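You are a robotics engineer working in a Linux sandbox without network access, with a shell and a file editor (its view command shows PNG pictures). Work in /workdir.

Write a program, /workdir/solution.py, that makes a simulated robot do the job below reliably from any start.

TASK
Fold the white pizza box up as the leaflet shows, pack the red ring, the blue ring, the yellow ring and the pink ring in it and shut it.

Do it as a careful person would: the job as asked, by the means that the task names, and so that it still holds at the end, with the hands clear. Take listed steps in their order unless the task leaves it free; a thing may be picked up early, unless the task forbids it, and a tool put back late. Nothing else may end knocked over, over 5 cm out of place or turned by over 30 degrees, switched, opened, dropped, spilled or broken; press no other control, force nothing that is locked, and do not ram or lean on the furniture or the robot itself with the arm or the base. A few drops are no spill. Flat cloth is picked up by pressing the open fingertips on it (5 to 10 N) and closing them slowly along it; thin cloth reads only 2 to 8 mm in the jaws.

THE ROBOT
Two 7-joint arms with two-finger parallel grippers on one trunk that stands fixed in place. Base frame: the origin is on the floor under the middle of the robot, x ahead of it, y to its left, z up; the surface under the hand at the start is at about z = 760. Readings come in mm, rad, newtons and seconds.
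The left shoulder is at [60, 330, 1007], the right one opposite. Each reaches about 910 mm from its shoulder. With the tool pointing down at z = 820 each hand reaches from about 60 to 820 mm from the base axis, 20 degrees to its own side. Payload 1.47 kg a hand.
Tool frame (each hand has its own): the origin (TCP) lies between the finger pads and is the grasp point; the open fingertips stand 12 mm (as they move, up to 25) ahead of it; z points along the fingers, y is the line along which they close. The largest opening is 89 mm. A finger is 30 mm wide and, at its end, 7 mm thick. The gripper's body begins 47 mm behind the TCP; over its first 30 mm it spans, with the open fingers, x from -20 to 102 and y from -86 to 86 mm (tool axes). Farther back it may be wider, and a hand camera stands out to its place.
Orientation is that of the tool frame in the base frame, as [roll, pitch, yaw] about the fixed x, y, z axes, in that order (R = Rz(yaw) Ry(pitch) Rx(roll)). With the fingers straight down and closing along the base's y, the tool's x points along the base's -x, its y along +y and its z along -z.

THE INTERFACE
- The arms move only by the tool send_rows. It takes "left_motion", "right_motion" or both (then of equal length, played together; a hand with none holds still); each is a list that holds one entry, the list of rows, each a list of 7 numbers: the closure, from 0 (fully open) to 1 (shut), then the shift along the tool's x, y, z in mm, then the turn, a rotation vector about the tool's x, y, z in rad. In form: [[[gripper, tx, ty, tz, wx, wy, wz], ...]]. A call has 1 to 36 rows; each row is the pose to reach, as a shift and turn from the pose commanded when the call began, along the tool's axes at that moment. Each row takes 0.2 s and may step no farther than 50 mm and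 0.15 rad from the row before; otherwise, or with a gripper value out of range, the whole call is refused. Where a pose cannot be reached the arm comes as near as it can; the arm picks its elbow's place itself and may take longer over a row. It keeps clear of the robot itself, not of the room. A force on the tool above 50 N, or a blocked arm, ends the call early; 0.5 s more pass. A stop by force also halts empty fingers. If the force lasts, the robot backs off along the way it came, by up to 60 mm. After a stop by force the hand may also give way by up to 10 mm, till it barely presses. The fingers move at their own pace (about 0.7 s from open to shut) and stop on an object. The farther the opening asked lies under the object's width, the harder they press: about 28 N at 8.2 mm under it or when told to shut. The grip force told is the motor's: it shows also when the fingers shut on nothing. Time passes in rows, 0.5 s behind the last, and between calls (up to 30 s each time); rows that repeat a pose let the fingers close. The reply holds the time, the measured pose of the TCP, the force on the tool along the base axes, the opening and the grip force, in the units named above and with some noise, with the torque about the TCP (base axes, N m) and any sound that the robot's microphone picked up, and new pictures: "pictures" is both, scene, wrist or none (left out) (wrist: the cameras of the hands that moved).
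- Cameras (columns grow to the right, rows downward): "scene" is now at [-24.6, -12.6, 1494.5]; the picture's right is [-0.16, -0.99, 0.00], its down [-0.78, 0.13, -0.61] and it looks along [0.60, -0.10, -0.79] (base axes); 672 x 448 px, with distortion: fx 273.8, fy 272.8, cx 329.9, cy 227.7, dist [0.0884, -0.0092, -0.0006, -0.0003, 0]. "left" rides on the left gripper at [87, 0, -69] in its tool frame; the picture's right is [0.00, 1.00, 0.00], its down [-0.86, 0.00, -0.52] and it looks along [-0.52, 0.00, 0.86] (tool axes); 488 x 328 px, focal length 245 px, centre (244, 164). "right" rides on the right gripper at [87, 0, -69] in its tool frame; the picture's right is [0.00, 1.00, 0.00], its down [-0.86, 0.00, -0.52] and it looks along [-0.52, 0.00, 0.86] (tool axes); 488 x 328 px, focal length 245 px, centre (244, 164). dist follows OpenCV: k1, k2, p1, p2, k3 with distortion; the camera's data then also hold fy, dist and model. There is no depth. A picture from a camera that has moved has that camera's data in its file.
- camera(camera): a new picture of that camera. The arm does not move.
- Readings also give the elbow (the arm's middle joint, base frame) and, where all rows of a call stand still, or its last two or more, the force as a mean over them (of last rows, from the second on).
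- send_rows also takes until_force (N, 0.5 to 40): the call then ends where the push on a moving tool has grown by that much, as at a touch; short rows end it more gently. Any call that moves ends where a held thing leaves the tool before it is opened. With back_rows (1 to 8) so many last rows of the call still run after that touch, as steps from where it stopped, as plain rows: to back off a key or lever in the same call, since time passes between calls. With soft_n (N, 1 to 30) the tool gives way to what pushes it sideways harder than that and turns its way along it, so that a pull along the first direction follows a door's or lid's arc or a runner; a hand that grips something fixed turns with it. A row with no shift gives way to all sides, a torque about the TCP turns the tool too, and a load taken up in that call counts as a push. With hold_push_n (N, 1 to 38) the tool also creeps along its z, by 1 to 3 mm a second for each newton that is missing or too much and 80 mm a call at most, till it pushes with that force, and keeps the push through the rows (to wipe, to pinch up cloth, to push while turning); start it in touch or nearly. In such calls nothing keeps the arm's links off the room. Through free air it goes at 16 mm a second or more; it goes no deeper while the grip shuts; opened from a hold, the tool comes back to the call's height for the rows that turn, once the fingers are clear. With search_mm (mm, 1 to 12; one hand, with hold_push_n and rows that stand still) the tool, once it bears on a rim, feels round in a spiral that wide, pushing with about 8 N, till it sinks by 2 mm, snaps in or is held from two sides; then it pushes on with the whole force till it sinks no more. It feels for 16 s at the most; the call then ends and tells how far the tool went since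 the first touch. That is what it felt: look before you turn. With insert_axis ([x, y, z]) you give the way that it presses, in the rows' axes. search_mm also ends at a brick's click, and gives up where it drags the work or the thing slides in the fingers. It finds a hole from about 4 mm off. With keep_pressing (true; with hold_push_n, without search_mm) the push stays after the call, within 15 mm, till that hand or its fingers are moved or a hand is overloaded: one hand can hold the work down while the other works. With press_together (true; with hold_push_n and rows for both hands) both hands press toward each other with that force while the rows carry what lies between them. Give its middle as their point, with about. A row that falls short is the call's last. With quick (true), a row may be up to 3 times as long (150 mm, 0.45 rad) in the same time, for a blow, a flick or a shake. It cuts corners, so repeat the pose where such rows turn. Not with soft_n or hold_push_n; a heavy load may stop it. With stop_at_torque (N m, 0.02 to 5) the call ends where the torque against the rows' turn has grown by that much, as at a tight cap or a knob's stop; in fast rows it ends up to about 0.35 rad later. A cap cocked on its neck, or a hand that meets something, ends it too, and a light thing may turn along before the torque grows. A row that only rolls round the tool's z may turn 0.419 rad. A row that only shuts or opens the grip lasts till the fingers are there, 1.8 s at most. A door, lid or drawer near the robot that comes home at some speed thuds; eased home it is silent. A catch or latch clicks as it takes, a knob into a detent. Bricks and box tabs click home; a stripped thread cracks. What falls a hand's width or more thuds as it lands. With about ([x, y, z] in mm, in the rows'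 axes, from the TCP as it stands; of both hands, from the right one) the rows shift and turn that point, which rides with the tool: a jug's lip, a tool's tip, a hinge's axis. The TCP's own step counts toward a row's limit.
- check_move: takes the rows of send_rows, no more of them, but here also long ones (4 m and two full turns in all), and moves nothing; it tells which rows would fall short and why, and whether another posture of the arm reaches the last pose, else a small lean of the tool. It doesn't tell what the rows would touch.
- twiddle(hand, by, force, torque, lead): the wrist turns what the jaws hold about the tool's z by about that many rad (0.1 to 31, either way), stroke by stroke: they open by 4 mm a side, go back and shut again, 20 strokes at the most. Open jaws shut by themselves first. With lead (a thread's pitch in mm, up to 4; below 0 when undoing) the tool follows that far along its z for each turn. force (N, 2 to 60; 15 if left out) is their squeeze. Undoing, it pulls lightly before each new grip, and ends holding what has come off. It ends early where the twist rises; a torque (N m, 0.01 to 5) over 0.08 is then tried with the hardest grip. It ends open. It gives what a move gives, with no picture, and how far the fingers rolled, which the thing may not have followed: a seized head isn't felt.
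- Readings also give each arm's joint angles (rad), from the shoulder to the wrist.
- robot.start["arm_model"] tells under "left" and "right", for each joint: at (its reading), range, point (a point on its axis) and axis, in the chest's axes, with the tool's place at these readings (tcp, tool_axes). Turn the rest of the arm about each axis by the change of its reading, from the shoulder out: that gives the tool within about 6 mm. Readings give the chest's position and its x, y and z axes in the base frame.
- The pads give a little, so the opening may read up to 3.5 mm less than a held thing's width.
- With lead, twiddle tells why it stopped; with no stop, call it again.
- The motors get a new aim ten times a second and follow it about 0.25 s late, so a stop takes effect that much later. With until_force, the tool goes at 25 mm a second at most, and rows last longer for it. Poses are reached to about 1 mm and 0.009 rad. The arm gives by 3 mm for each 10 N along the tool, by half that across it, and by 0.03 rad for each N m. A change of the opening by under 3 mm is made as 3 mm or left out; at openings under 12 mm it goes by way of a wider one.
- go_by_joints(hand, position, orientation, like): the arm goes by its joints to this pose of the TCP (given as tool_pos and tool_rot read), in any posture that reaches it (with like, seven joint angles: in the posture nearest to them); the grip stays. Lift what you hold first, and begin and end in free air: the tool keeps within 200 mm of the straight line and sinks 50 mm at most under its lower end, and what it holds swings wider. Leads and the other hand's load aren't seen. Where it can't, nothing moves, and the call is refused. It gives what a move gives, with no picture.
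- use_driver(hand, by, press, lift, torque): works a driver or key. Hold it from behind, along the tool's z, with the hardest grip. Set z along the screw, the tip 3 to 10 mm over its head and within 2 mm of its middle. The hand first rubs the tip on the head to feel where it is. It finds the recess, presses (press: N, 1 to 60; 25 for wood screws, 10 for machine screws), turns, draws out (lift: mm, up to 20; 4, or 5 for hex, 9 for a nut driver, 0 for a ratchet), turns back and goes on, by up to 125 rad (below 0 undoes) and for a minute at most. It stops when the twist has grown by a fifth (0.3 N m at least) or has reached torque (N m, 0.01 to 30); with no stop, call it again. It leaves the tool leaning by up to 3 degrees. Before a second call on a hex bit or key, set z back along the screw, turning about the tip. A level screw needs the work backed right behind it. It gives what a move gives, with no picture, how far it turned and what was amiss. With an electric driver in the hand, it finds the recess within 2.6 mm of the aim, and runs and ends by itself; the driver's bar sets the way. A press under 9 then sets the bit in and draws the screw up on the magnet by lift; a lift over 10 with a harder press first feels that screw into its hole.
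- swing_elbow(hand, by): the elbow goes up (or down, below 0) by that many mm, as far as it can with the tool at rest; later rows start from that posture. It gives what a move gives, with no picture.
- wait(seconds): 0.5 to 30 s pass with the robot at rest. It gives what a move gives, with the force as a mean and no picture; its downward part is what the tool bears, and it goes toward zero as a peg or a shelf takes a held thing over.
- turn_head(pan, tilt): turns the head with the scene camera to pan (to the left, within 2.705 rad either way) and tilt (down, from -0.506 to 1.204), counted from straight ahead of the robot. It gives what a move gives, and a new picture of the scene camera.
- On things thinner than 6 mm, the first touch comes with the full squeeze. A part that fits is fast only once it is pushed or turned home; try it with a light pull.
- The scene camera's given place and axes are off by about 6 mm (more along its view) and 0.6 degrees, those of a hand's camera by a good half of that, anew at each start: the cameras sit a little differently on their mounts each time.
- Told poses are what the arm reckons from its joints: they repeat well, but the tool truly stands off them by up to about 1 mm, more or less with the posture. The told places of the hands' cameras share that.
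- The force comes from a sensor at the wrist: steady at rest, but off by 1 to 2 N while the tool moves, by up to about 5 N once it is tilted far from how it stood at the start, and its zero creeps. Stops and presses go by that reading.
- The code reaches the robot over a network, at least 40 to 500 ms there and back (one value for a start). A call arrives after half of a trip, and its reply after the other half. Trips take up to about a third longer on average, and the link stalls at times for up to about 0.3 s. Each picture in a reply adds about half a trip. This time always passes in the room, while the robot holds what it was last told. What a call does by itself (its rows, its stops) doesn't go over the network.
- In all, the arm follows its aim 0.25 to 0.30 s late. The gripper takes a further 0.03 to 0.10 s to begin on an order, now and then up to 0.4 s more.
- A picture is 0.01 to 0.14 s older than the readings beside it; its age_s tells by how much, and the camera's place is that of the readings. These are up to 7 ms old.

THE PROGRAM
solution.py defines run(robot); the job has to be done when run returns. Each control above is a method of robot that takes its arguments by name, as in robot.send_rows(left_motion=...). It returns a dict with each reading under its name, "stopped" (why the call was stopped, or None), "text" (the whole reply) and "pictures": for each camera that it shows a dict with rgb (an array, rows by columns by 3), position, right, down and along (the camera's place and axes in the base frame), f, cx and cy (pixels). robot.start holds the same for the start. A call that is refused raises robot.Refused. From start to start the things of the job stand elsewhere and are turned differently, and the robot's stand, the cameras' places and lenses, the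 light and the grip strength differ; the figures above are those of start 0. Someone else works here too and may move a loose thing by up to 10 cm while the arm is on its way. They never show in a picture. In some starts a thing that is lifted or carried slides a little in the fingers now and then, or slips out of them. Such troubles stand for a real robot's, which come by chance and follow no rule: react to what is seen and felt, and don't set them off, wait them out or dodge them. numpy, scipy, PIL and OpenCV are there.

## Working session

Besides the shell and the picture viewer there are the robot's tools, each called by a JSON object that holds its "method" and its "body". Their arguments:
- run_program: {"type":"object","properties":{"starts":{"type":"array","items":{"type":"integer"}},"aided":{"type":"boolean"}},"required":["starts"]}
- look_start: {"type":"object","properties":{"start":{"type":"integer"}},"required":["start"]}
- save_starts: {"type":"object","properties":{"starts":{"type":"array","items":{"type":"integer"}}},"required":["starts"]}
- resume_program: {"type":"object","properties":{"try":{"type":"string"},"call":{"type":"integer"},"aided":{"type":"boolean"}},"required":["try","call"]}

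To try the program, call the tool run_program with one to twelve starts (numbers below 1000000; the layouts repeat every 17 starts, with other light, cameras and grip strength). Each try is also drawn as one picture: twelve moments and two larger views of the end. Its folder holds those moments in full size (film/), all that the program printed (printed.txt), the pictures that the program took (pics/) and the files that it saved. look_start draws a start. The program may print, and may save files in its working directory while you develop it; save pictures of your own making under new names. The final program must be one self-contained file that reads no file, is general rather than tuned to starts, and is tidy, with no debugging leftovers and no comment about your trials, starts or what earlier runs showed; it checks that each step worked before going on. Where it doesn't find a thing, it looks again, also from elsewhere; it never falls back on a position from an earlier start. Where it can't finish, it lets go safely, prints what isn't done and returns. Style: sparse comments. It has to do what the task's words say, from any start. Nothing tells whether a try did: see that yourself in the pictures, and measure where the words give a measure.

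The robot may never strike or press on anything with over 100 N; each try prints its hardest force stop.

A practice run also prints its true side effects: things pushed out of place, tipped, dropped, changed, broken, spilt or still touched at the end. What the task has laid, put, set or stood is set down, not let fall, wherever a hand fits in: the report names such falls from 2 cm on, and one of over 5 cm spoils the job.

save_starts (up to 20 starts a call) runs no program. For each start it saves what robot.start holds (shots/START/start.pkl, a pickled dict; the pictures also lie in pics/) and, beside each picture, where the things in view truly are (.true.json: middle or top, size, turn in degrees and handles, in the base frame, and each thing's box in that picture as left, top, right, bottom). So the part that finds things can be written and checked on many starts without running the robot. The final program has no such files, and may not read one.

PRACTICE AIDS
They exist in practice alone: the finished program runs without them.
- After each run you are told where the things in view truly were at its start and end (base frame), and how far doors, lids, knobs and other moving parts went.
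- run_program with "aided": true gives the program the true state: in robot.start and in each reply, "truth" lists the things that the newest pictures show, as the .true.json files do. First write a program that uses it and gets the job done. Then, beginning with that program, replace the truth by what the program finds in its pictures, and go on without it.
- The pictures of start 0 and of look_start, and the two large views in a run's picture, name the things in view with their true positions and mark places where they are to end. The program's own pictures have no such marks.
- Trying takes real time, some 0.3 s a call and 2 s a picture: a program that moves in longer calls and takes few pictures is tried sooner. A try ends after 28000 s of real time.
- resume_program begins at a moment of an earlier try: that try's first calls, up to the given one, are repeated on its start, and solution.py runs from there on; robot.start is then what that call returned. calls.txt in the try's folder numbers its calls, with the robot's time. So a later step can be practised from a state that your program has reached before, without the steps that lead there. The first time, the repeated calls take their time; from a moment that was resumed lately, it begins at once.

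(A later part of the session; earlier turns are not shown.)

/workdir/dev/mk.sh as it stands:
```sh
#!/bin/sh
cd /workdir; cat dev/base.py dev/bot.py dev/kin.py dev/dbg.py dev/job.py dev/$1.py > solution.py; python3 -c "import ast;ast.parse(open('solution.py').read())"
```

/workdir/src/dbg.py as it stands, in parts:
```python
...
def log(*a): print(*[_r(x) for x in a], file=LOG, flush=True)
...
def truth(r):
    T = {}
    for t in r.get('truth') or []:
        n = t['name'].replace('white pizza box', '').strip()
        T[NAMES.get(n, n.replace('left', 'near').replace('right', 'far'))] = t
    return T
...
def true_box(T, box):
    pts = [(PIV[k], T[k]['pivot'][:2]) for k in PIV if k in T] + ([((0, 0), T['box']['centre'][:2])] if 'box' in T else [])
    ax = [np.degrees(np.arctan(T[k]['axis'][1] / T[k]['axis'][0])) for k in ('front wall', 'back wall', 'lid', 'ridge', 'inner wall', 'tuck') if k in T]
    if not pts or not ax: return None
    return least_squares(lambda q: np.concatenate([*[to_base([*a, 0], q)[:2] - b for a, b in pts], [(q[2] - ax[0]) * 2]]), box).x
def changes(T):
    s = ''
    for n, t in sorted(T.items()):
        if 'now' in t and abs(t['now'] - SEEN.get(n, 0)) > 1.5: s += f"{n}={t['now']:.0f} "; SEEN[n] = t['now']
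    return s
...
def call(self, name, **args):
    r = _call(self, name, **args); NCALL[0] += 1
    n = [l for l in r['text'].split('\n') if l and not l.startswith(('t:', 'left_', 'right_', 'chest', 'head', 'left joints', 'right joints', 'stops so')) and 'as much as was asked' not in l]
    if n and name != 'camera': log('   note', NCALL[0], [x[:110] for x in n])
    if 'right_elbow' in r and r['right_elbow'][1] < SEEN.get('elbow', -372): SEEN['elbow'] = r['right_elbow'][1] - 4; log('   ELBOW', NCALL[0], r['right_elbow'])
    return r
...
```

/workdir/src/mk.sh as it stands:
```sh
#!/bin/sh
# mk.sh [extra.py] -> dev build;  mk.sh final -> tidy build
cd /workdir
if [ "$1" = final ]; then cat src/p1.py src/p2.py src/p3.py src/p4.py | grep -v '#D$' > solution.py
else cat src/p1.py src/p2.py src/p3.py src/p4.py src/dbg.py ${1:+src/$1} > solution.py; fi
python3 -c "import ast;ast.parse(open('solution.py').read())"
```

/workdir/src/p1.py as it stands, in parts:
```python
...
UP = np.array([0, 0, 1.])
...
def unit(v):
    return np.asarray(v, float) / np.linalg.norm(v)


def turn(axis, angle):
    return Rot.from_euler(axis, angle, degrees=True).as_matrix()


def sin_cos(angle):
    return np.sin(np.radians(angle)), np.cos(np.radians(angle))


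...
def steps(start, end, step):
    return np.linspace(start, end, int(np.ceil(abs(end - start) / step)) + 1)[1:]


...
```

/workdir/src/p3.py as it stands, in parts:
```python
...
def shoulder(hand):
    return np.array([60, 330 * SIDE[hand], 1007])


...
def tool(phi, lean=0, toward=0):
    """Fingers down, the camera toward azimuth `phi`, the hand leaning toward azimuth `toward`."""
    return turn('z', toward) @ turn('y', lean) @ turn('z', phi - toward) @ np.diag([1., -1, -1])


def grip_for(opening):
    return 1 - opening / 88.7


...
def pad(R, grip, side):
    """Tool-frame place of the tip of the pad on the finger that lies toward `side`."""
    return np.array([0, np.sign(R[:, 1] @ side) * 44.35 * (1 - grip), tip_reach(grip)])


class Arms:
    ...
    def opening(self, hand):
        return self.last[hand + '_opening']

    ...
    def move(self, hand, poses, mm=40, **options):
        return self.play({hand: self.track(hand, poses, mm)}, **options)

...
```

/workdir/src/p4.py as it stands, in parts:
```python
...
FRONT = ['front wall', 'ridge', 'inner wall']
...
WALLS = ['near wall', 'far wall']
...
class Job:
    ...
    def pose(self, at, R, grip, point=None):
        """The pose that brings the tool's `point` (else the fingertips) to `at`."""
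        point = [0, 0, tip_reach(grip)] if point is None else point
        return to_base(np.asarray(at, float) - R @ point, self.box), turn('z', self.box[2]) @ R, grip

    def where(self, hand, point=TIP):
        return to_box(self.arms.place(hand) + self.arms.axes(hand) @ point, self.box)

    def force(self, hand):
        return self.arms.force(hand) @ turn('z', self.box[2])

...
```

```bash
cd /workdir && cat src/p4.py
```

```text
# ---- The job ----

FRONT = ['front wall', 'ridge', 'inner wall']
BACK = ['back wall', 'lid']
WINGS = ['near wing', 'far wing']
WALLS = ['near wall', 'far wall']
ABOVE = tool(0, 25, 180)
RING_SPOTS = [(30, 30), (-30, 30), (30, -26), (-30, -26)]


class Job:
    def __init__(self, robot):
        self.robot, self.arms = robot, Arms(robot)
        self.box, self.angles, self.mounts, self.pressing = np.array([550., 55, 0]), {}, {}, {}
        self.anchors = list(PANELS)

    # Poses and readings in the box frame.

    def pose(self, at, R, grip, point=None):
        """The pose that brings the tool's `point` (else the fingertips) to `at`."""
        point = [0, 0, tip_reach(grip)] if point is None else point
        return to_base(np.asarray(at, float) - R @ point, self.box), turn('z', self.box[2]) @ R, grip

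    def where(self, hand, point=TIP):
        return to_box(self.arms.place(hand) + self.arms.axes(hand) @ point, self.box)

    def force(self, hand):
        return self.arms.force(hand) @ turn('z', self.box[2])

    def rise(self, hand, w):
        self.arms.move(hand, [(self.arms.aim[hand][0] + UP * max(0, w - self.where(hand)[2]), None, None)])

    def touch(self, hand, pose, force=2):
        if not self.arms.move(hand, [pose], 1.5, until_force=force):
            raise Trouble('no surface was felt where one was expected')

    # Looking.

    def view(self, camera, reply=None):
        pic = (reply or self.arms.call('camera', camera=camera))['pictures'][camera]
        blockers = [sphere for hand in SIDE if hand != camera for sphere in self.arms.bulk(hand)]
        return View(camera, remounted(pic, self.mounts.get(camera, np.zeros(6))), blockers)

    def locate(self, hand):
        """Finds the box again from where the hand is, else from higher up. Returns the view."""
        for _ in range(3):
            view = self.view(hand)
            for span in (0, 20, 120):
                guess = view.search(self.box, self.angles, self.anchors, span, span / 5) if span else self.box
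                box, _, sure = fit([view], guess, self.angles, self.anchors)
                if sure:
                    self.box = box
                    return view
            self.rise(hand, self.where(hand)[2] + 45)
        raise Trouble('the box is not to be seen')

    def look(self, hand, v):
        self.arms.move(hand, [self.pose([0, v, 110], tool(90 * SIDE[hand]), 1)])
        return self.locate(hand)

    def stands(self, view, name, least):
        """Whether the crease is folded to `least` or more."""
        return True

    def find_blank(self):
        arms, start = self.arms, self.robot.start
        self.box = self.view('scene', start).search(self.box, {}, PANELS, 160, 12)
        first = self.view('left', start)
        for span in (24, 160, 160):
            arms.jump('left', self.pose([0, 130, 170], tool(90), 0))
            views = [self.view('left')]
            arms.jump('right', self.pose([-30, -190, 170], ABOVE, 0))
            arms.move('left', [self.pose([-30, 70, 170], ABOVE, 0)])
            views += [self.view('right'), self.view('left')]
            self.box = views[-1].search(self.box, {}, PANELS, span, span / 8)
            for chosen in ([*views, first], views):
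                box, mounts, sure = fit(chosen, self.box, {}, PANELS, calibrate=True)
                log('calibration', box, mounts, sure, INFO['hits'], INFO['seen'])  #D
                if sure:
                    self.box, self.mounts = box, mounts
                    return
        raise Trouble('the flat box is not to be seen')

    # Holding the box down.

    def hold(self, hand, at, R, push=30, slant=0.5):
        """Pins the box with the shut fingers. The slant toward the shoulder offsets the arm's own skid."""
        u, v, w = at
        self.arms.move(hand, [self.pose([u, v, 75], R, 1), self.pose([u, v, w + 10], R, 1)])
        self.touch(hand, self.pose([u, v, w - 8], R, 1), 3)
        if abs(self.where(hand)[2] - w) > 8:
            raise Trouble('the holding finger came down on something else')
        p, R, _ = self.arms.aim[hand]
        self.pressing[hand] = unit(slant * unit((shoulder(hand) - p) * [1, 1, 0]) - UP)
        self.arms.move(hand, [(p, R, 1)] * 8, hold_push_n=push, keep_pressing=True, insert_axis=(R.T @ self.pressing[hand]).tolist())
        log('hold', self.where(hand), self.force(hand))  #D

    def let_go(self, hand, w=80):
        if hand in self.pressing:
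            back = self.arms.aim[hand][0] - 48 * self.pressing.pop(hand)
            self.arms.move(hand, [(back, None, None)] * 2, 10)
            self.arms.sync(hand)
        self.rise(hand, w)

    # Folding. Card springs back by about 40 %, so each crease is folded well past its angle and kept there a while.

    def pull_near(self, by):
        """Draws the blank toward the robot by its far edge, with both fingers of the left hand."""
        point = np.array([-15.3, 0, tip_reach(0.3)])

        def at(u, w):
            return self.pose([u, 36, w], tool(0, 12, 180), 0.3, point)

        self.arms.move('left', [at(135, 60), at(135, 7)])
        self.touch('left', at(135, -8))
        table = self.where('left', point)[2]
        self.arms.move('left', [at(128, table), at(124 - by, table)], 6)
        self.arms.move('left', [at(130 - by, table + 3), at(130 - by, 70)])
        self.box[:2] = to_base([-by, 0, 0], self.box)[:2]

    def lift_flap(self, hand, hinge, out, length, phi, push, grip=0.2, first=27, bow=0, bent=False):
        """Presses a pad against a flat flap's edge and carries the edge up to `first` by friction.

        The first stroke only creases the flap, so that the next finds its edge well up on the pad.
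        Returns the pad's pose by radius and height, and by the flap's angle."""
        arms, out = self.arms, np.array([*out, 0.])
        R = tool(phi, 3.5 if grip < 0.3 else 5.5, azimuth(out))
        point = pad(R, grip, out)

        def at(r, w):
            return self.pose(np.array([*hinge, w]) + out * r, R, grip, point)

        def arc(a):
            s, c = sin_cos(a)
            if a > 90:
                return at((length - bow - 12) * c + 1.3 * s, 1.3 + (length - bow - 12) * s - 1.3 * c)
            bite = (depth + 2 * min(a / 24, 1)) * np.interp(a, [50, 80], [1, 0])
            r = length - bow * min(a / 24, 1)
            below = np.interp(a, [50, 85], [0.15 * length, 12]) if creased else 0
            return at((r - bite) * c + 1.3 * s, table - sink * bite / (depth + 2) + max(0, (r - 0.3 * bite) * s - below))

        arms.move(hand, [at(length + 6, 65), at(length + 6, 5)])
        self.touch(hand, at(length + 6, -8))
        table = self.where(hand, point)[2]
        depth, sink, creased = push / 1.6, 1.5, bent
        for _ in range(5):
            arms.move(hand, [at(length + 4, table - 0.5), arc(0)], 3)
            log('in', table, self.where(hand, point), self.force(hand))  #D
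            if not creased:
                depth += np.clip((push - self.force(hand) @ out) / 1.6, -3, 4)
                sink += np.clip((3.5 - self.force(hand)[2]) / 2, -1, 2.5)
            arms.move(hand, [arc(0)] * 2 + [arc(a) for a in steps(0, first, 3.5)])
            log('up', depth, sink, self.where(hand, point), self.force(hand))  #D
            held = self.force(hand) @ out > 2
            if bent or (held and creased):
                return at, arc
            creased = creased or held
            top, edge = length * np.array(sin_cos(first))
            arms.move(hand, [at(edge - 2, 0.8 * top), at(length, 0.5 * top), at(length + 6, 0.4 * top), at(length + 6, table + 1)], 6)
        raise Trouble('a flap would not lift')

    def fold_flap(self, name, hinge, length, over, least, view_from, phi=90, grip=0.2, dwell=8):
        arms = self.arms
        for attempt in range(3):
            at, arc = self.lift_flap('left', hinge, PANELS[name][2], length, phi, 9, grip, bent=attempt == 1)
            arms.move('left', [arc(a) for a in [*steps(27, 60, 5), *steps(60, over, 8)]])
            log('over', self.force('left'))  #D
            if dwell:
                arms.call('wait', seconds=dwell)
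            arms.move('left', [arc(a) for a in steps(over, 70 if dwell else 40, 12)] + [at(0.4 * length + 8 if dwell else length + 4, 65)])
            self.angles[name] = least + 10
            self.anchors = [p for p in self.anchors if name not in (p, PANELS[p][0])]
            if self.stands(self.look('left', view_from), name, least):
                return
        raise Trouble(f'the {name} would not stay up')

    def fold_ears(self, hand, sv):
        """Sweeps the shut fingers round behind each ear, sinking as they go so that the wall stays up."""
        def behind(su, a, w):
            s, c = sin_cos(a)
            along, normal = np.array([-su * s, sv * c, 0]), np.array([su * c, sv * s, 0])
            R = tool(90 * sv, 12 * max(0, -c) + 3 * max(0, s), azimuth(normal))
            corner = TIP + [-15.3, -np.sign(su * R[0, 1]) * 5.5 * np.clip(c / 0.3, -1, 1), 0]
            return self.pose(np.array([su * 76.5, sv * 73.3, w]) + 44 * along + 1.3 * normal, R, 1, corner)

        todo = {f'{side} {"back" if sv > 0 else "front"} ear': su for side, su in (('far', 1), ('near', -1))}
        for _ in range(3):
            for name, su in todo.items():
                self.arms.move(hand, [behind(su, -40, 70), behind(su, -40, 30)])
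                self.arms.move(hand, [behind(su, a, np.interp(a, [60, 152], [30, 11])) for a in steps(-40, 152, 11)])
                self.arms.call('wait', seconds=4)
                self.arms.move(hand, [behind(su, a, 11) for a in steps(152, 70, 15)] + [behind(su, 70, 75)])
                self.angles[name] = 88
            view = self.look(hand, 130 * sv)
            todo = {name: su for name, su in todo.items() if not self.stands(view, name, 70)}
            if not todo:
                return
        raise Trouble(f'the {" and the ".join(todo)} would not stay in')

    def fold_sides(self):
        if self.box[0] > 535:
            self.pull_near(min(70, self.box[0] - 515))
        R = tool(0, 25, -90)
        self.arms.move_both([self.pose([0, 130, 110], tool(90), 1)], [self.pose([0, -110, 110], R, 1)])
        self.locate('left')
        self.hold('right', (0, -45, CARD), R)
        self.locate('left')
        self.fold_flap('near wall', (-76.5, 40), 47.7, 157, 75, 130)
        self.fold_flap('far wall', (76.5, 40), 47.7, 162, 75, 130)

    def fold_corners(self):
        self.fold_ears('left', 1)
        self.let_go('right')
        R = tool(0, 30, 90)
        self.arms.move_both([self.pose([0, 100, 90], R, 1)], [self.pose([0, -130, 110], tool(-90), 1)])
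        self.hold('left', (0, 25, CARD), R)
        self.anchors = FRONT
        self.locate('right')
        self.fold_ears('right', -1)

    def crease_front(self):
        at, arc = self.lift_flap('right', (0, -76.5), (0, -1), 101, 0, 7, first=33, bow=2)
        self.arms.move('right', [arc(a) for a in steps(33, 90, 5)])
        self.arms.move('right', [at(101 * c + 1.3, 101 * s - 13.7) for s, c in map(sin_cos, steps(90, 35, 10))] + [at(95, 120)])
        peek(self, 'creased')  #D

    def roll_front(self):
        """One finger rolls the inner wall over the ears; the other comes to rest outside the front wall."""
        def pinch(v, w, lean, gap):
            R = tool(0, lean, -90)
            return self.pose([30, v, w], R, grip_for(gap), pad(R, grip_for(gap), [0, 1, 0]))

        def raising(a):
            s, c = sin_cos(a)
            return pinch(-83.5 - 80 * c, 1.3 + 80 * s, np.interp(a, [35, 70], [15, 35]), 50)

        def rolling(a):
            s, c = sin_cos(a)
            hinge = [np.interp(a, [0, 45, 90, 135, 180], k) for k in ([-76.5, -73.6, -71.5, -70.5, -69.5], [56.8, 56.2, 55, 53.5, 52])]
            v, w = hinge + np.interp(a, [90, 180], [26, 32]) * np.array([s, c]) + 1.3 * np.array([-c, s])
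            v -= np.interp(a, [20, 70], [6, 0])
            lean = np.interp(a, [90, 135, 160, 180], [35, 20, 8, 0])
            return pinch(v, w, lean, min(52, (v + 77.8) / sin_cos(lean)[1]) if a > 60 else 50)

        self.arms.move('right', [pinch(-180, 110, 10, 50), pinch(-180, 48, 15, 50)])
        self.arms.move('right', [raising(a) for a in steps(35, 90, 8)])
        for start, end in ((0, 60), (60, 100), (100, 135), (135, 160), (160, 180)):
            self.arms.move('right', [rolling(a) for a in steps(start, end, 6)])
            log('roll', end, self.force('right'), self.arms.opening('right'))  #D
        self.arms.move('right', [pinch(-67, 12, 0, 12)] + [pinch(-69.3, 12, 0, 7)] * 3, 3)
        log('pinch', self.where('right'), self.force('right'), self.arms.opening('right'), self.arms.last['right_grasp_force'])  #D
        peek(self, 'rolled')  #D

    def press_ridge(self):
        """Presses on the rolled wall until its tabs click into the floor."""
        def at(v, w):
            return self.pose([-42, v, w], tool(78, 28, 150), 1)

        self.arms.move('left', [at(-20, 75), at(-71, 68)])
        for w in (54, 48, 42, 36, 30, 25):
            if self.arms.clicks < 2:
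                self.arms.move('left', [at(-71, w)], 2)
                log('press', self.where('left'), self.force('left'), self.arms.clicks)  #D
        self.arms.move('left', [at(-71, 80)], 15)

    def lock_front(self):
        self.crease_front()
        self.roll_front()
        self.let_go('left', 75)
        self.press_ridge()
        self.arms.move('right', [(None, None, 0.5)] * 3)
        self.arms.move('left', [self.pose([0, 260, 110], tool(90), 1)])
        self.rise('right', 80)
        if not self.arms.clicks:
            raise Trouble('the tabs did not click home')
        self.angles.update({'front wall': 90, 'ridge': 80, 'inner wall': 100, 'near wall': 89, 'far wall': 89})

    def fold_lid_flaps(self):
        R = tool(0, 19, -100)
        self.anchors = [*BACK, *WINGS, 'tuck']
        self.locate('left')
        self.arms.move('right', [self.pose([0, 100, 90], R, 1)])
        self.hold('right', (0, 140, CARD), R)
        self.locate('left')
        self.fold_flap('near wing', (-70.5, 222), 40.5, 147, 76, 260)
        self.fold_flap('far wing', (70.5, 222), 40.5, 152, 76, 260)
        self.anchors += WINGS
        self.fold_flap('tuck', (20, 267), 38, 110, 35, 260, phi=0, grip=0.5, dwell=0)
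        self.let_go('right')

    def behind_lid(self, a):
        """The shut fingers on the outer face of the lid, which stands at `a` from the table."""
        s, c = sin_cos(a)
        hinge, r = ([76.5, 1.3], 170) if a <= 90 else ([76.5, 49], np.interp(a, [90, 130], [122, 95]))
        v, w = hinge + r * np.array([c, s]) + 1.3 * np.array([s, -c])
        return self.on_lid(a, v, w)

    def on_lid(self, a, v, w):
        R = tool(0, np.interp(a, [90, 170], [45, 30]), 90)
        return self.pose([0, v, w], R, 1, TIP + [0, np.interp(a, [120, 150], [-5.5, 5.5]) * np.sign(R[1, 1]), 0])

    def raise_lid(self):
        """Lifts the lid by a wing, far enough for a finger to get under it and stand the back wall up."""
        arms = self.arms

        def by_wing(a, grip, back=0):
            R = turn('x', a + 8 * min(1, a / 15)) @ tool(90, 35, 90)
            return self.pose(turn('x', a) @ [-71.5, 135, 15] + [0, 76.5, 1.3], R, grip, [0, 0, 25 + back])

        self.hold('right', (20, 5, CARD), tool(0, 22, -90))
        for _ in range(3):
            arms.move('left', [self.pose([-71.5, 250, 90], tool(90, 35, 90), 0.6), by_wing(0, 0.6, 35), by_wing(0, 0.6)])
            arms.move('left', [by_wing(0, 1)] * 4)
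            arms.move('left', [by_wing(a, 1) for a in steps(0, 52, 5)])
            held = arms.opening('left') > 1.5
            log('raised', arms.opening('left'), self.force('left'))  #D
            arms.call('wait', seconds=2)
            arms.move('left', [by_wing(a, 1) for a in steps(52, 27, 6)])
            arms.move('left', [by_wing(27, 0.6)] * 3 + [by_wing(27, 0.6, 50)])
            if held:
                break
            self.look('left', 260)
        else:
            raise Trouble('the wing would not be gripped')
        peek(self, 'lid lifted')  #D
        arms.move('left', [self.pose([-40, 300, 150], tool(45, 30, 90), 1), self.pose([0, 310, 70], tool(0, 45, 90), 1),
                           self.pose([0, 290, 25], tool(0, 45, 90), 1), self.behind_lid(7)])
        arms.move('left', [self.behind_lid(a) for a in steps(7, 90, 5)])
        arms.call('wait', seconds=3)
        arms.move('left', [self.behind_lid(a) for a in steps(90, 20, 8)])
        self.let_go('right')
        self.angles['back wall'] = 38
        self.anchors = [*WALLS, 'front wall', 'ridge']
        if not self.stands(self.look_into_box(), 'back wall', 20):
            raise Trouble('the lid stayed down')

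    # Packing.

    def look_into_box(self):
        self.rise('right', 80)
        self.arms.move('right', [self.pose([-30, -10, 130], ABOVE, 1)])
        return self.locate('right')

    def rings_in(self, view, around, span):
        found = {colour: view.ring(colour, around, span) for colour in RING_TINTS}
        return {colour: p for colour, p in found.items() if p is not None}

    def packed_rings(self):
        places = {colour: to_box(p, self.box)[:2] for colour, p in self.rings_in(self.look_into_box(), self.box, 60).items()}
        log('in box', places)  #D
        return {colour: p for colour, p in places.items() if np.abs(p).max() < 62}

    def find_ring(self, colour, rings):
        """Looks over the table from one place after another, noting in `rings` every ring that shows."""
        for u, v in ((30, -280), (-80, -260), (110, -220), (-120, -60), (110, -60)):
            self.rise('right', 80)
            self.arms.move('right', [self.pose([u, v, 190], tool(0, 12, 180), 1)])
            rings.update(self.rings_in(self.view('right'), to_base([0, -150, 0], self.box), 330))
            if colour in rings:
                return
        raise Trouble(f'the {colour} ring is not to be seen')

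    def grasp_axes(self, ring, others):
        """The way to turn the hand so that its fingers come down clear of the other rings and the box."""
        rim = [to_base([k * 78, t, 0] if along else [t, k * 78, 0], self.box)
               for along in (0, 1) for k in (-1, 1) for t in range(-78, 79, 13)]
        obstacles = np.array([*rim, *others])[:, :2]

        def room(R):
            return min(42, *(np.linalg.norm(obstacles - ring[:2] - k * R[:2, 1], axis=1).min() for k in (-38, 38)))

        return max((tool(phi) for phi in (0, -45, 45, -90)), key=room)

    def holds_ring(self):
        return self.arms.opening('right') > 35 and self.arms.last['right_grasp_force'] > 5

    def pick(self, colour, rings):
        """Grips the ring where it is now seen. Returns whether that worked."""
        arms, ring, R = self.arms, rings[colour], tool(0)
        self.rise('right', 80)
        for height in (110, 45):
            arms.move('right', [(ring + UP * height, R, 0.3)])
            seen = self.rings_in(self.view('right'), ring, 130)
            log(colour, height, seen.get(colour), TRUTH.get(colour + ' ring', {}).get('centre'))  #D
            rings.pop(colour, None)
            rings.update(seen)
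            if colour not in seen or np.linalg.norm((seen[colour] - ring)[:2]) > 15:
                return False
            ring = rings.pop(colour)
            R = self.grasp_axes(ring, rings.values())
        arms.move('right', [(ring + UP * height, R, 0.3) for height in (45, 36)], 20)
        self.touch('right', (ring - UP * 12, R, 0.3))
        if self.where('right')[2] > 16:
            return False
        arms.move('right', [(arms.aim['right'][0] + UP * 6, None, None)] * 2 + [(None, None, grip_for(31))] * 3)
        log('grip', self.where('right'), arms.opening('right'), arms.last['right_grasp_force'])  #D
        return self.holds_ring()

    def carry(self, spot):
        arms = self.arms
        lifted = arms.aim['right'][0] + UP * (68 - self.where('right')[2]), None, None
        arms.move('right', [lifted, *(self.pose([*spot, w], tool(-45), grip_for(31)) for w in (68, 16))], 30, carrying=True)
        if not self.holds_ring():
            raise Trouble('a ring slipped from the fingers')

    def set_down(self):
        """Lowers a held ring until it rests, and leaves it there."""
        arms = self.arms
        if self.holds_ring():
            arms.move('right', [(arms.aim['right'][0] - UP * (self.where('right')[2] + 3), None, None)], 2, until_force=2)
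            log('set', self.where('right'), self.force('right'), arms.opening('right'))  #D
            arms.move('right', [(None, None, grip_for(50))] * 2)
        self.rise('right', 80)

    def pack(self):
        rings, packed = {}, {}
        for _ in range(20):
            colour = next((c for c in RING_TINTS if c not in packed), None)
            if colour is None:
                packed = self.packed_rings()
                if len(packed) == len(RING_TINTS):
                    return
                continue
            if colour not in rings:
                self.find_ring(colour, rings)
            try:
                if self.pick(colour, rings):
                    spot = max(RING_SPOTS, key=lambda s: min([50, *(np.linalg.norm(p - s) for p in packed.values())]))
                    self.carry(spot)
                    packed[colour] = np.array(spot)
                self.set_down()
            except Trouble as trouble:
                log('TROUBLE', trouble)  #D
                self.set_down()
                packed = self.packed_rings()
        raise Trouble('not all rings could be packed')

    # Shutting.

    def shut_lid(self):
        """The left hand brings the lid down while the right one turns the tuck in behind the front wall."""
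        arms = self.arms

        def face(v, w, lean=0):
            return self.pose([0, v, w], tool(-90, lean, -90), 1, TIP - [15.3, 0, 0])

        def down(a, lever):
            s, c = sin_cos(a)
            return self.on_lid(a, 76.5 - lever + 1.3 * s, 49 - lever * s / c - 1.3 * c)

        self.hold('right', (0, -70, 50), tool(0, 24, -90), push=22, slant=0.3)
        arms.move('left', [self.behind_lid(a) for a in [*steps(20, 90, 6), *steps(90, 130, 4)]])
        peek(self, '130')  #D
        self.let_go('right', 70)
        arms.move('right', [face(-115, 90)])
        arms.move('left', [down(a, 61) for a in steps(130, 153, 3)])
        self.angles.update({'back wall': 90, 'lid': 60})
        before = self.box
        self.locate('right')
        lever = 61 + to_box([*self.box[:2], 0], before)[1]
        log('lever', lever, self.force('left'))  #D
        arms.move('left', [down(153, lever)], 3)
        arms.move('right', [face(-92, 90), face(-82, 78), face(-74, 68), face(-66, 62, 5), face(-58, 58, 10)], 3)
        peek(self, 'pushed', 'right')  #D
        arms.move('left', [down(a, lever) for a in steps(153, 167, 1.5)])
        log('167', self.force('left'), self.force('right'))  #D
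        peek(self, '167', 'right')  #D
        arms.play({'left': [down(a, lever) for a in np.linspace(168, 173, 6)],
                   'right': [face(v, 58, 10) for v in np.linspace(-59, -65, 6)]})
        log('173', self.force('left'), self.force('right'))  #D
        peek(self, '173', 'right')  #D
        arms.move('right', [face(-78, 60, 10)], 4)
        arms.move('left', [down(a, lever) for a in steps(173, 185, 2)])
        log('185', self.force('left'), self.where('left'))  #D
        arms.move('right', [face(-115, 90)])
        arms.move('left', [(arms.aim['left'][0] + step, None, None) for step in ([0, 8, 5], [0, 20, 60])], 8)
        arms.move('left', [self.pose([0, 200, 160], tool(0, 20, 90), 1)])
        self.angles.update({'back wall': 88, 'lid': 93, 'tuck': 85})
        peek(self, 'shut', 'right')  #D
        if not self.stands(self.look_into_box(), 'lid', 85):
            raise Trouble('the lid sprang open')

    def clear_hands(self):
        self.set_down()
        for hand in SIDE:
            self.let_go(hand, 200)


def run(robot):
    job = Job(robot)
    todo = [('find the blank', job.find_blank), ('fold the side walls', job.fold_sides), ('fold the ears', job.fold_corners),
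            ('lock the front wall', job.lock_front), ('fold the wings and the tuck', job.fold_lid_flaps),
            ('raise the lid', job.raise_lid), ('pack the rings', job.pack), ('shut the lid', job.shut_lid)]
    todo = resume(job, todo)  #D
    try:
        while todo:
            log('==', todo[0][0], job.arms.last['t'], NCALL[0])  #D
            todo[0][1]()
            todo.pop(0)
    except (Trouble, robot.Refused) as trouble:
        print(f'Gave up: {trouble}. Not done: {", ".join(name for name, _ in todo)}.')
        log('GAVE UP', trouble)  #D
    job.clear_hands()
    peek(job, 'end')  #D
```

```bash
cd /workdir && cat dev/last.sh; ls -d */ | head -30; ls runs 2>/dev/null | tail -12; for d in $(ls -d */028_* */029_* 2>/dev/null); do echo "## $d"; grep -n -A22 "== lock" $d/log.txt | cut -c1-200; done
```

```text
#!/bin/sh
cd /workdir; date; for d in $(ls -d runs/* | tail -${1:-1}); do echo "## $d $(tail -1 $d/calls.txt)"; sed 's/, /,/g; s/\.0,/,/g; s/\.0\]/]/g; s/  */ /g' $d/log.txt | cut -c1-200; done
dev/
pics/
runs/
shots/
src/
start0/
027_start3
027_start4
027_start5
027_start6
027_start7
027_start8
027_start9
028_start0
028_start11
028_start16
028_start7
029_start11
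## runs/028_start0
26:== lock the front wall 171.8 70
27-in 0.2 [0.6, -176.3, 0.1] [-0.1, -4.2, 1.5]
28-up 6.1 2.5 [0.6, -157.8, 49.9] [-0.1, -5.4, 1.7]
29-in 0.2 [0.7, -175.7, -0.4] [-1.5, -5.8, 4.0]
30-up 6.1 2.5 [0.6, -158.2, 35.7] [-1.7, -6.5, 3.3]
31-   creased front wall=27 ridge=23  [-0.2, 0.6, 0.2] 
32-roll 60 [0.2, -0.1, 2.1] 50.5
33-roll 100 [-2.3, -1.9, 6.4] 40.0
34-roll 135 [-0.7, 0.3, 7.4] 30.4
35-roll 160 [-3.0, -0.2, 12.2] 23.2
36-roll 180 [-2.9, 0.4, 12.6] 17.7
37-pinch [30.6, -72.5, 15.4] [0.7, 0.4, 4.5] 9.3 10.9
38-   rolled far wall=88 front wall=91 inner wall=121 near front ear=90 near wall=88 ridge=58  [-0.2, 0.6, 0.2] 
39-ASTRAY left [-10.7, 4.3, -23.3] [0.3, 0.0, -0.1]
40-press [-39.0, -66.8, 57.7] [-0.1, 10.0, 5.9] 0
41-press [-38.7, -66.6, 53.1] [-0.9, 10.2, 8.0] 0
42-press [-38.6, -67.9, 52.3] [-2.4, 11.4, 15.5] 0
43-press [-38.5, -68.6, 51.8] [-5.3, 13.9, 24.3] 0
44-press [-38.0, -69.7, 50.9] [-7.2, 15.4, 31.4] 0
45-   note 99 ['heard: click, click']
46-press [-37.6, -70.3, 49.7] [-9.3, 16.9, 38.4] 2
47-== fold the wings and the tuck 236.2 103
48-  loc l True 94 94 [0.5, 0.2, 0.1] err [-1.1, 0.3, -0.3] at [521.0, 83.1, 1.7] inner wall=99 ridge=80 
## runs/028_start11
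26:== lock the front wall 186.4 70
27-in 0.3 [0.4, -176.2, -0.4] [-1.1, -5.6, 2.9]
28-up 5.2 1.8 [0.4, -158.6, 50.5] [-0.3, -5.9, 1.5]
29-in 0.3 [0.3, -175.8, -0.4] [-1.3, -6.0, 3.3]
30-up 5.2 1.8 [0.3, -158.7, 36.6] [-0.8, -7.4, 3.5]
31-   creased front wall=28 inner wall=6 ridge=20  [-0.0, 0.8, -0.0] 
32-   ELBOW 82 [224.0, -383.0, 1250.0]
33-roll 60 [0.3, -0.6, 2.6] 50.8
34-roll 100 [-1.4, -2.7, 6.4] 38.5
35-   note 85 ['stopped in row 6 (right hand): the held thing left the tool; the commanded pose is now the measured one']
36-roll 135 [-0.1, -0.3, 5.7] 30.1
37-   note 87 ['stopped in row 5 (right hand): the held thing left the tool; the commanded pose is now the measured one']
38-roll 160 [1.6, 0.5, 1.3] 19.9
39-roll 180 [1.6, 0.3, 2.9] 10.5
40-pinch [29.2, -72.6, 12.4] [-1.4, 0.6, 0.1] 9.1 12.7
41-   rolled far front ear=90 far wall=88 front wall=90 inner wall=120 near front ear=90 near wall=88 ridge=59  [0.0, 1.0, 0.2] 
42-ASTRAY left [-10.4, 5.7, -23.5] [-0.7, 0.1, -0.1]
43-press [-39.4, -66.9, 57.1] [-0.2, 8.8, 5.2] 0
44-press [-39.0, -67.2, 53.6] [-1.2, 9.9, 8.3] 0
45-press [-38.9, -68.1, 52.8] [-4.3, 11.4, 16.2] 0
46-press [-38.5, -69.0, 52.5] [-7.6, 12.8, 23.7] 0
47-press [-38.0, -69.9, 52.0] [-10.0, 14.8, 32.7] 0
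48-press [-37.4, -70.5, 51.6] [-12.7, 15.9, 38.8] 0
## runs/028_start16
25:== lock the front wall 173.3 70
26-in 0.1 [0.4, -176.6, -0.2] [-1.8, -5.2, 2.5]
27-up 5.5 2.0 [0.4, -157.7, 50.7] [-1.0, -5.5, 1.8]
28-in 0.1 [1.3, -175.9, -0.4] [-1.1, -5.8, 3.2]
29-up 5.5 2.0 [1.3, -158.5, 36.2] [-2.1, -6.8, 3.4]
30-   creased front wall=28 ridge=21  [0.2, 0.0, 0.1] 
31-roll 60 [-0.5, -1.3, 3.8] 50.4
32-roll 100 [-1.6, -2.6, 7.3] 38.4
33-roll 135 [-1.1, 0.1, 7.0] 31.2
34-roll 160 [-0.8, -0.4, 7.1] 21.6
35-roll 180 [-0.6, 0.2, 6.7] 13.2
36-pinch [30.9, -72.9, 15.5] [-0.6, -1.0, 5.8] 9.2 5.9
37-   rolled far front ear=90 far wall=88 front wall=90 inner wall=119 near front ear=90 near wall=88 ridge=60  [0.2, 0.0, 0.1] 
38-ASTRAY left [-10.4, 4.0, -22.2] [-0.7, 1.0, -0.5]
39-press [-39.5, -67.0, 56.7] [-1.3, 8.8, 5.7] 0
40-press [-39.2, -67.3, 53.3] [-1.7, 9.4, 8.8] 0
41-press [-38.9, -68.8, 52.3] [-4.5, 11.2, 17.4] 0
42-press [-38.6, -69.1, 50.3] [-6.6, 13.0, 25.5] 0
43-   note 98 ['heard: click, click']
44-press [-38.6, -70.1, 49.8] [-8.5, 15.2, 36.0] 2
45-== fold the wings and the tuck 235.4 102
46-  loc l True 94 94 [0.5, 0.2, 0.1] err [0.1, 1.3, -0.2] at [513.4, 106.2, -0.2] inner wall=98 ridge=81 
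47-hold [-0.1, 139.4, 3.6] [5.2, 7.7, 26.6]
## runs/028_start7
25:== lock the front wall 170.8 66
26-in 0.3 [0.7, -175.8, -0.3] [-0.9, -5.1, 3.2]
27-up 5.6 1.6 [0.4, -153.2, 51.3] [0.2, 0.1, 0.1]
28-in 0.3 [0.8, -175.6, -0.4] [0.1, -5.6, 2.5]
29-up 6.4 2.2 [0.9, -156.7, 49.5] [0.4, -5.4, 1.8]
30-in 0.3 [0.9, -174.9, -0.4] [-0.3, -5.6, 3.6]
31-up 6.4 2.2 [1.4, -157.2, 35.3] [-0.3, -6.5, 3.4]
32-   creased front wall=26 ridge=22  [0.0, 1.0, 0.0] 
33-roll 60 [-0.1, 0.5, 3.2] 50.4
34-roll 100 [-0.9, -1.1, 7.4] 38.9
35-roll 135 [0.3, 1.4, 5.3] 31.1
36-roll 160 [-0.9, -0.7, 5.2] 20.7
37-roll 180 [0.0, 2.9, 5.5] 17.6
38-pinch [30.8, -68.5, 25.2] [-5.5, -2.2, 19.4] 17.6 21.9
39-   rolled far front ear=90 far wall=89 front wall=89 inner wall=73 near front ear=90 near wall=89 ridge=89  [0.0, 1.0, 0.0] 
40-ASTRAY left [-10.4, 4.1, -20.7] [0.0, 0.9, 0.4]
41-press [-41.7, -70.6, 55.9] [-3.2, 0.7, 1.5] 0
42-press [-41.6, -70.6, 51.2] [-4.0, 2.3, 7.2] 0
43-press [-41.7, -71.2, 50.4] [-7.8, 6.6, 19.7] 0
44-press [-41.7, -71.3, 50.3] [-11.8, 8.6, 29.9] 0
45-press [-41.6, -71.4, 50.1] [-15.6, 11.4, 41.2] 0
46-   note 98 ['stopped in row 3 (left hand): the force on the tool passed its limit at 50 N (the readings are from after the ']
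47-GAVE UP the arm was stopped: stopped in row 3 (left hand): the force on the tool passed its limit at 50 N (the readings are from after the stop); the commanded pose is now the measured one
## runs/029_start11
1:== lock 211.8 1
2-   ELBOW 3 [224.0, -382.0, 1250.2]
3-roll 60 [0.1, -2.3, 1.5] 50.8
4-   r far front ear=95 front wall=91 inner wall=13 near front ear=92 ridge=40  [-0.0, 0.0, -0.0] 
5-roll 100 [1.0, -0.5, 4.7] 47.2
6-   r far front ear=98 far wall=85 inner wall=21 near front ear=98 ridge=67  [-0.0, 0.0, -0.0] 
7-   note 8 ['stopped in row 6 (right hand): the held thing left the tool; the commanded pose is now the measured one']
8-roll 135 [-0.5, -1.6, 6.8] 31.5
9-   r far front ear=92 far wall=90 near front ear=92 near wall=90 ridge=98  [0.0, 0.2, 0.2] 
10-roll 160 [0.1, -1.6, 3.9] 17.8
11-   r far front ear=90 inner wall=49 near front ear=90  [0.0, 0.2, 0.2] 
12-roll 180 [-0.1, 1.7, 2.8] 17.1
13-   r front wall=89 inner wall=62  [0.0, 0.2, 0.2] 
14-pinch [30.0, -70.3, 28.6] [-2.4, -0.3, 7.9] 17.1 22.1
15-   rolled  [0.0, 0.2, 0.2] 
16-ASTRAY left [-8.9, 2.8, -22.6] [-0.9, 0.2, 0.3]
17-above [-39.6, -66.9, 68.0] [1.3, 7.0, 2.2] [-2.0, -4.5, 9.5]
18-   above  [1.8, -3.2, 0.4] 
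19-press [-40.6, -67.5, 54.9] [-0.2, 6.2, 2.0] [32.6, -73.4, 28.3] [-3.9, -7.2, 14.7] 0
20-   p  [1.8, -3.2, 0.4] 
21-press [-42.0, -72.1, 50.7] [-1.8, 1.7, 5.1] [32.6, -73.4, 28.2] [-5.2, -8.0, 19.5] 0
22-   p  [1.8, -3.2, 0.4] 
23-press [-42.0, -72.4, 50.3] [-6.5, 5.7, 15.4] [32.6, -73.5, 28.2] [-7.4, -9.4, 24.4] 0
```

```bash
cd /workdir && cat > src/x1.py <<'EOF'

def seen_box(job):
    r = job.arms.call('camera', camera='scene'); job.box = true_box(truth(r), job.box); changes(truth(r))
def pressing(job, hand, slant=0.5):
    job.pressing[hand] = unit(slant * unit((shoulder(hand) - job.arms.aim[hand][0]) * [1, 1, 0]) - UP)
    job.arms.aim[hand] = (*job.arms.aim[hand][:2], 1)
def st(self, tag, cam='scene'):
    T = truth(self.arms.call('camera', camera=cam)); t = true_box(T, self.box)
    log(tag, self.where('right'), self.force('right'), self.arms.opening('right'), self.arms.last['right_grasp_force'], '|', [T.get(n, {}).get('now') for n in (*FRONT, *WALLS, 'near front ear', 'far front ear')], None if t is None else t - self.box, T.get('front wall', {}).get('pivot', [0] * 3)[2], self.arms.clicks)
def lock(self):
    arms = self.arms
    def pinch(v, w, lean, gap, aside=0):
        R = turn('y', aside) @ tool(0, lean, -90)
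        return self.pose([30, v, w], R, grip_for(gap), pad(R, grip_for(gap), [0, 1, 0]))
    def astride(width, w, gap, aside=0):
        return self.pose([30, -78 + width / 2, w], turn('y', aside) @ tool(0), grip_for(gap))
    def raising(a):
        s, c = sin_cos(a)
        return pinch(-83.5 - 80 * c, 1.3 + 80 * s, np.interp(a, [35, 70], [15, 35]), 50)
    def rolling(a):
        s, c = sin_cos(a)
        hinge = [np.interp(a, [0, 45, 90, 135, 160], k) for k in ([-76.5, -73.6, -71.5, -70.5, -70], [56.8, 56.2, 55, 52, 50.5])]
        v, w = hinge + np.interp(a, [0, 70, 120, 155], [26, 36, 36, 44]) * np.array([s, c]) + 1.3 * np.array([-c, s])
        v -= np.interp(a, [20, 70], [6, 0])
        lean = np.interp(a, [90, 135, 158], [35, 20, 0])
        return pinch(v, w, lean, min(56, (v + 77.8) / sin_cos(lean)[1]) if a > 60 else 50)
    arms.move('right', [pinch(-180, 110, 10, 50), pinch(-180, 48, 15, 50)])
    arms.move('right', [raising(a) for a in steps(35, 90, 8)])
    for start, end in ((0, 60), (60, 100), (100, 118), (118, 135), (135, 158)):
        arms.move('right', [rolling(a) for a in steps(start, end, 6)])
        st(self, f'roll {end}')
    arms.move('right', [astride(24, 7, 24)] * 2); st(self, 'low')
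    arms.move('right', [astride(19, 7, 0)] * 4); st(self, 'pinch')
    for k in range(4):
        if arms.clicks: break
        o = arms.opening('right')
        arms.move('right', [astride(max(9, o - 2), 7, 0, a) for a in (3, 6, 3, 0, -3, -6, -3, 0)]); st(self, 'rock')
    for w in (5, 4, 3):
        if arms.clicks: break
        arms.move('right', [astride(arms.opening('right'), w, 0)] * 2); st(self, 'down')
    arms.move('right', [(None, None, 0.5)] * 4)
    st(self, 'open')
def resume(job, todo):
    seen_box(job); pressing(job, 'left')
    job.clear_hands = lambda: None
    return [('lock', lambda: lock(job))]
EOF
src/mk.sh x1.py
```

```text
(no output)
```

{"method": "resume_program", "body": {"try": "028_start11", "call": 80, "aided": true}}

```text
start 11: the program ran to its end; ended at 255 s after 37 calls; force stops 0; side effects: ring box is still touched; ring box inner is still touched; picture: runs/030_start11/film.png
truly, at the start (base frame, mm): white pizza box middle [600.0, 30.0, 761.0], turned -5.0 degrees; red ring middle [638.0, -305.0, 780.0], turned 125.0 degrees; white pizza box inside top [600.0, 32.0, 763.0], turned -5.0 degrees; blue ring middle [589.0, -235.0, 780.0], turned 125.0 degrees; yellow ring middle [568.0, -354.0, 780.0], turned 125.0 degrees; pink ring middle [520.0, -284.0, 780.0], turned 125.0 degrees; white pizza box left back ear middle [508.0, 138.0, 761.0], turned to 0.0 degrees (shut 90.0, open 0.0); white pizza box left side middle [499.0, 38.0, 761.0], turned to 0.0 degrees (shut 90.0, open 0.0); white pizza box back wall middle [608.0, 130.0, 761.0], turned to -0.0 degrees (shut 90.0, open 0.0); white pizza box left lid wing middle [526.0, 236.0, 761.0], turned to 0.0 degrees (shut 90.0, open 0.0);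 white pizza box left front ear middle [491.0, -64.0, 761.0], turned to -0.0 degrees (shut 90.0, open 0.0); napkin ring board middle [579.0, -295.0, 766.0], turned 125.0 degrees; white pizza box lid middle [616.0, 226.0, 761.0], turned to -0.0 degrees (shut 90.0, open 0.0); white pizza box front wall middle [591.0, -71.0, 761.0], turned to -0.0 degrees (shut 90.0, open 0.0); white pizza box wall top middle [589.0, -98.0, 761.0], turned to -0.0 degrees (shut 90.0, open 0.0); white pizza box right back ear middle [708.0, 122.0, 761.0], turned to 0.0 degrees (shut 90.0, open 0.0)
truly, at the end (base frame, mm): white pizza box middle [528.0, 36.0, 761.0], turned -5.0 degrees; red ring middle [638.0, -305.0, 780.0], turned 125.0 degrees; white pizza box inside top [528.0, 38.0, 763.0], turned -5.0 degrees; blue ring middle [589.0, -235.0, 780.0], turned 125.0 degrees; yellow ring middle [568.0, -354.0, 780.0], turned 125.0 degrees; pink ring middle [520.0, -284.0, 780.0], turned 125.0 degrees; white pizza box right front ear middle [570.0, -41.0, 787.0], turned to 89.4 degrees (shut 90.0, open 0.0); white pizza box front wall middle [521.0, -41.0, 786.0], turned to 88.3 degrees (shut 90.0, open 0.0); white pizza box inner wall middle [523.0, -26.0, 792.0], turned to 100.7 degrees (shut 90.0, open 0.0); white pizza box wall top middle [522.0, -38.0, 812.0], turned to 55.8 degrees (shut 90.0, open 0.0); white pizza box right back ear middle [585.0, 106.0, 786.0], turned to 87.3 degrees (shut 90.0, open 0.0); white pizza box left back ear middle [484.0, 115.0, 786.0], turned to 86.7 degrees (shut 90.0, open 0.0); white pizza box back wall middle [537.0, 137.0, 761.0], turned to 0.2 degrees (shut 90.0, open 0.0); white pizza box left front ear middle [474.0, -33.0, 787.0], turned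 to 89.4 degrees (shut 90.0, open 0.0); white pizza box left side middle [451.0, 43.0, 786.0], turned to 87.7 degrees (shut 90.0, open 0.0); white pizza box right side middle [605.0, 30.0, 786.0], turned to 87.6 degrees (shut 90.0, open 0.0)
truly, parts that move: white pizza box left back ear turns from 90 (shut) to 0 (open) degrees: 0 at the start, 0 to 86.7 on the way, 86.7 at the end; white pizza box left side turns from 90 (shut) to 0 (open) degrees: 0 at the start, 0 to 88.1 on the way, 87.7 at the end; white pizza box back wall turns from 90 (shut) to 0 (open) degrees: -0 at the start, -0 to 0.2 on the way, 0.2 at the end; white pizza box left lid wing turns from 90 (shut) to 0 (open) degrees: 0 at the start, 0 to 0 on the way, 0 at the end; white pizza box left front ear turns from 90 (shut) to 0 (open) degrees: -0 at the start, -0 to 100.8 on the way, 89.4 at the end; white pizza box lid turns from 90 (shut) to 0 (open) degrees: -0 at the start, -0.1 to -0 on the way, -0.1 at the end; white pizza box front wall turns from 90 (shut) to 0 (open) degrees: -0 at the start, -0 to 91.2 on the way, 88.3 at the end; white pizza box wall top turns from 90 (shut) to 0 (open) degrees: -0 at the start, -0 to 65.4 on the way, 55.8 at the end
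```

```bash
cd /workdir && dev/last.sh 1
```

```text
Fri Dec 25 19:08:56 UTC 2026
## runs/030_start11 117 254.4 s camera
== lock 211.8 1
 ELBOW 3 [224,-382,1250.2]
roll 60 [30.4,-65,59.1] [0.3,-2.6,1.2] 50.4 0.1 | [90.7,39.7,13.2,85.1,81.5,92.7,95] [-0,0,-0] 761.0 0
roll 100 [30.1,-55.2,37.7] [0.2,-2.3,5.4] 50.8 1.1 | [91.1,59,31.6,84.8,84,100.6,98.2] [0,-0,0.2] 761.0 0
roll 118 [30.5,-57.2,29.2] [1.4,-1.4,3.4] 44.1 0.9 | [90.8,56,56.6,85.4,85,95.2,94.9] [0,0.2,0.2] 761.0 0
 note 10 ['stopped in row 3 (right hand): the held thing left the tool; the commanded pose is now the measured one']
roll 135 [30.7,-59,20.5] [0.8,-1.7,4.6] 38.8 1.7 | [90.6,60.4,70.5,86.3,86.3,93.6,93.6] [0,0.2,0.2] 761.0 0
roll 158 [30.6,-65.2,13.2] [0.1,-1.4,4.1] 25.9 2.6 | [90.3,63,93.3,87.3,87.3,91.8,91.8] [0,0.2,0.2] 761.0 0
 note 15 ['stopped in row 2 (right hand): the held thing left the tool; the commanded pose is now the measured one']
low [30.8,-66.1,9.9] [0.2,-1.6,3.7] 24.8 2.3 | [89.2,62.8,96.6,87.4,87.4,90.3,90.3] [0,0.2,0.2] 761.0 0
pinch [30.7,-73.3,8] [-0.5,-8.2,3.8] 9.4 15.6 | [90.3,65.4,114.4,88.1,88.2,89.8,89.8] [0,0.2,0.2] 761.0 0
rock [30.7,-73.3,7.4] [0.7,-0.3,2] 9.1 15.9 | [90.2,65.4,114.5,88.1,88.2,89.8,89.8] [0,0.2,0.2] 761.0 0
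rock [30.4,-73.4,6.9] [0.5,0.4,0] 9.1 15.6 | [90.2,65.3,114.5,88.1,88.2,89.8,89.8] [0,0.2,0] 761.0 0
rock [30.4,-73.4,6.9] [-0.9,0.3,-0.4] 9.1 15.7 | [90.2,65.1,114.7,88.1,88.1,89.8,89.8] [0,0.2,0] 761.0 0
rock [30.5,-73.3,6.9] [-0.9,0.5,-0.1] 9.1 16.1 | [90.3,64.9,114.9,88.1,88.1,89.8,89.8] [0,0.2,0] 761.0 0
down [30.5,-73.3,6.9] [-1.6,-0.4,2.5] 9.1 15.0 | [90.3,64.9,114.9,88.1,88.1,89.8,89.8] [0,0.2,0] 761.0 0
down [30.5,-73.3,6.9] [-2.3,-1.1,4.3] 9.1 15.3 | [90.3,64.9,114.9,88.1,88.1,89.8,89.8] [0,0.2,0.2] 761.0 0
down [30.4,-73.2,6.9] [-3,-1.8,6.1] 9.1 15.7 | [90.3,64.9,114.9,88.1,88.1,89.8,89.8] [0,0.2,0.2] 761.0 0
ASTRAY right [0.7,0.5,4.5] [1.2,0.6,0.7]
open [30.9,-72.9,7.5] [1.1,0.7,0.7] 44.8 0.5 | [88.3,55.8,100.7,87.7,87.6,89.5,89.4] [0,0.2,0.2] 761.0 0
 end far wall=88 front wall=88 inner wall=101 near wall=88 ridge=56 [0,0.2,0.2] {'r': [139,-330,20],'b': [84,-265,20],'y': [74,-385,20],'p': [20,-320,20]}
```

```bash
cd /workdir && python3 - <<'EOF'
s=open('src/x1.py').read()
a=s.index("    def rolling(a):"); b=s.index("    arms.move('right', [astride(24, 7, 24)]")
s=s[:a]+'''    arms.move('right', [pinch(-180, 110, 10, 50), pinch(-180, 48, 15, 50)])
    arms.move('right', [raising(a) for a in steps(35, 90, 8)])
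    for v, w, lean, gap in ((-68, 78, 35, 45), (-60, 66, 35, 36), (-60, 56, 35, 23), (-60, 47, 33, 22), (-60, 39, 30, 21), (-58, 30, 20, 21), (-56, 19, 10, 22), (-54, 8, 0, 24)):
        arms.move('right', [pinch(v, w, lean, gap)], 3)
        st(self, f'roll {w}')
'''+s[b:]
s=s.replace("for w in (5, 4, 3):","for w in (3, 0, -3):")
open('src/x1.py','w').write(s)
EOF
src/mk.sh x1.py
```

```text
(no output)
```

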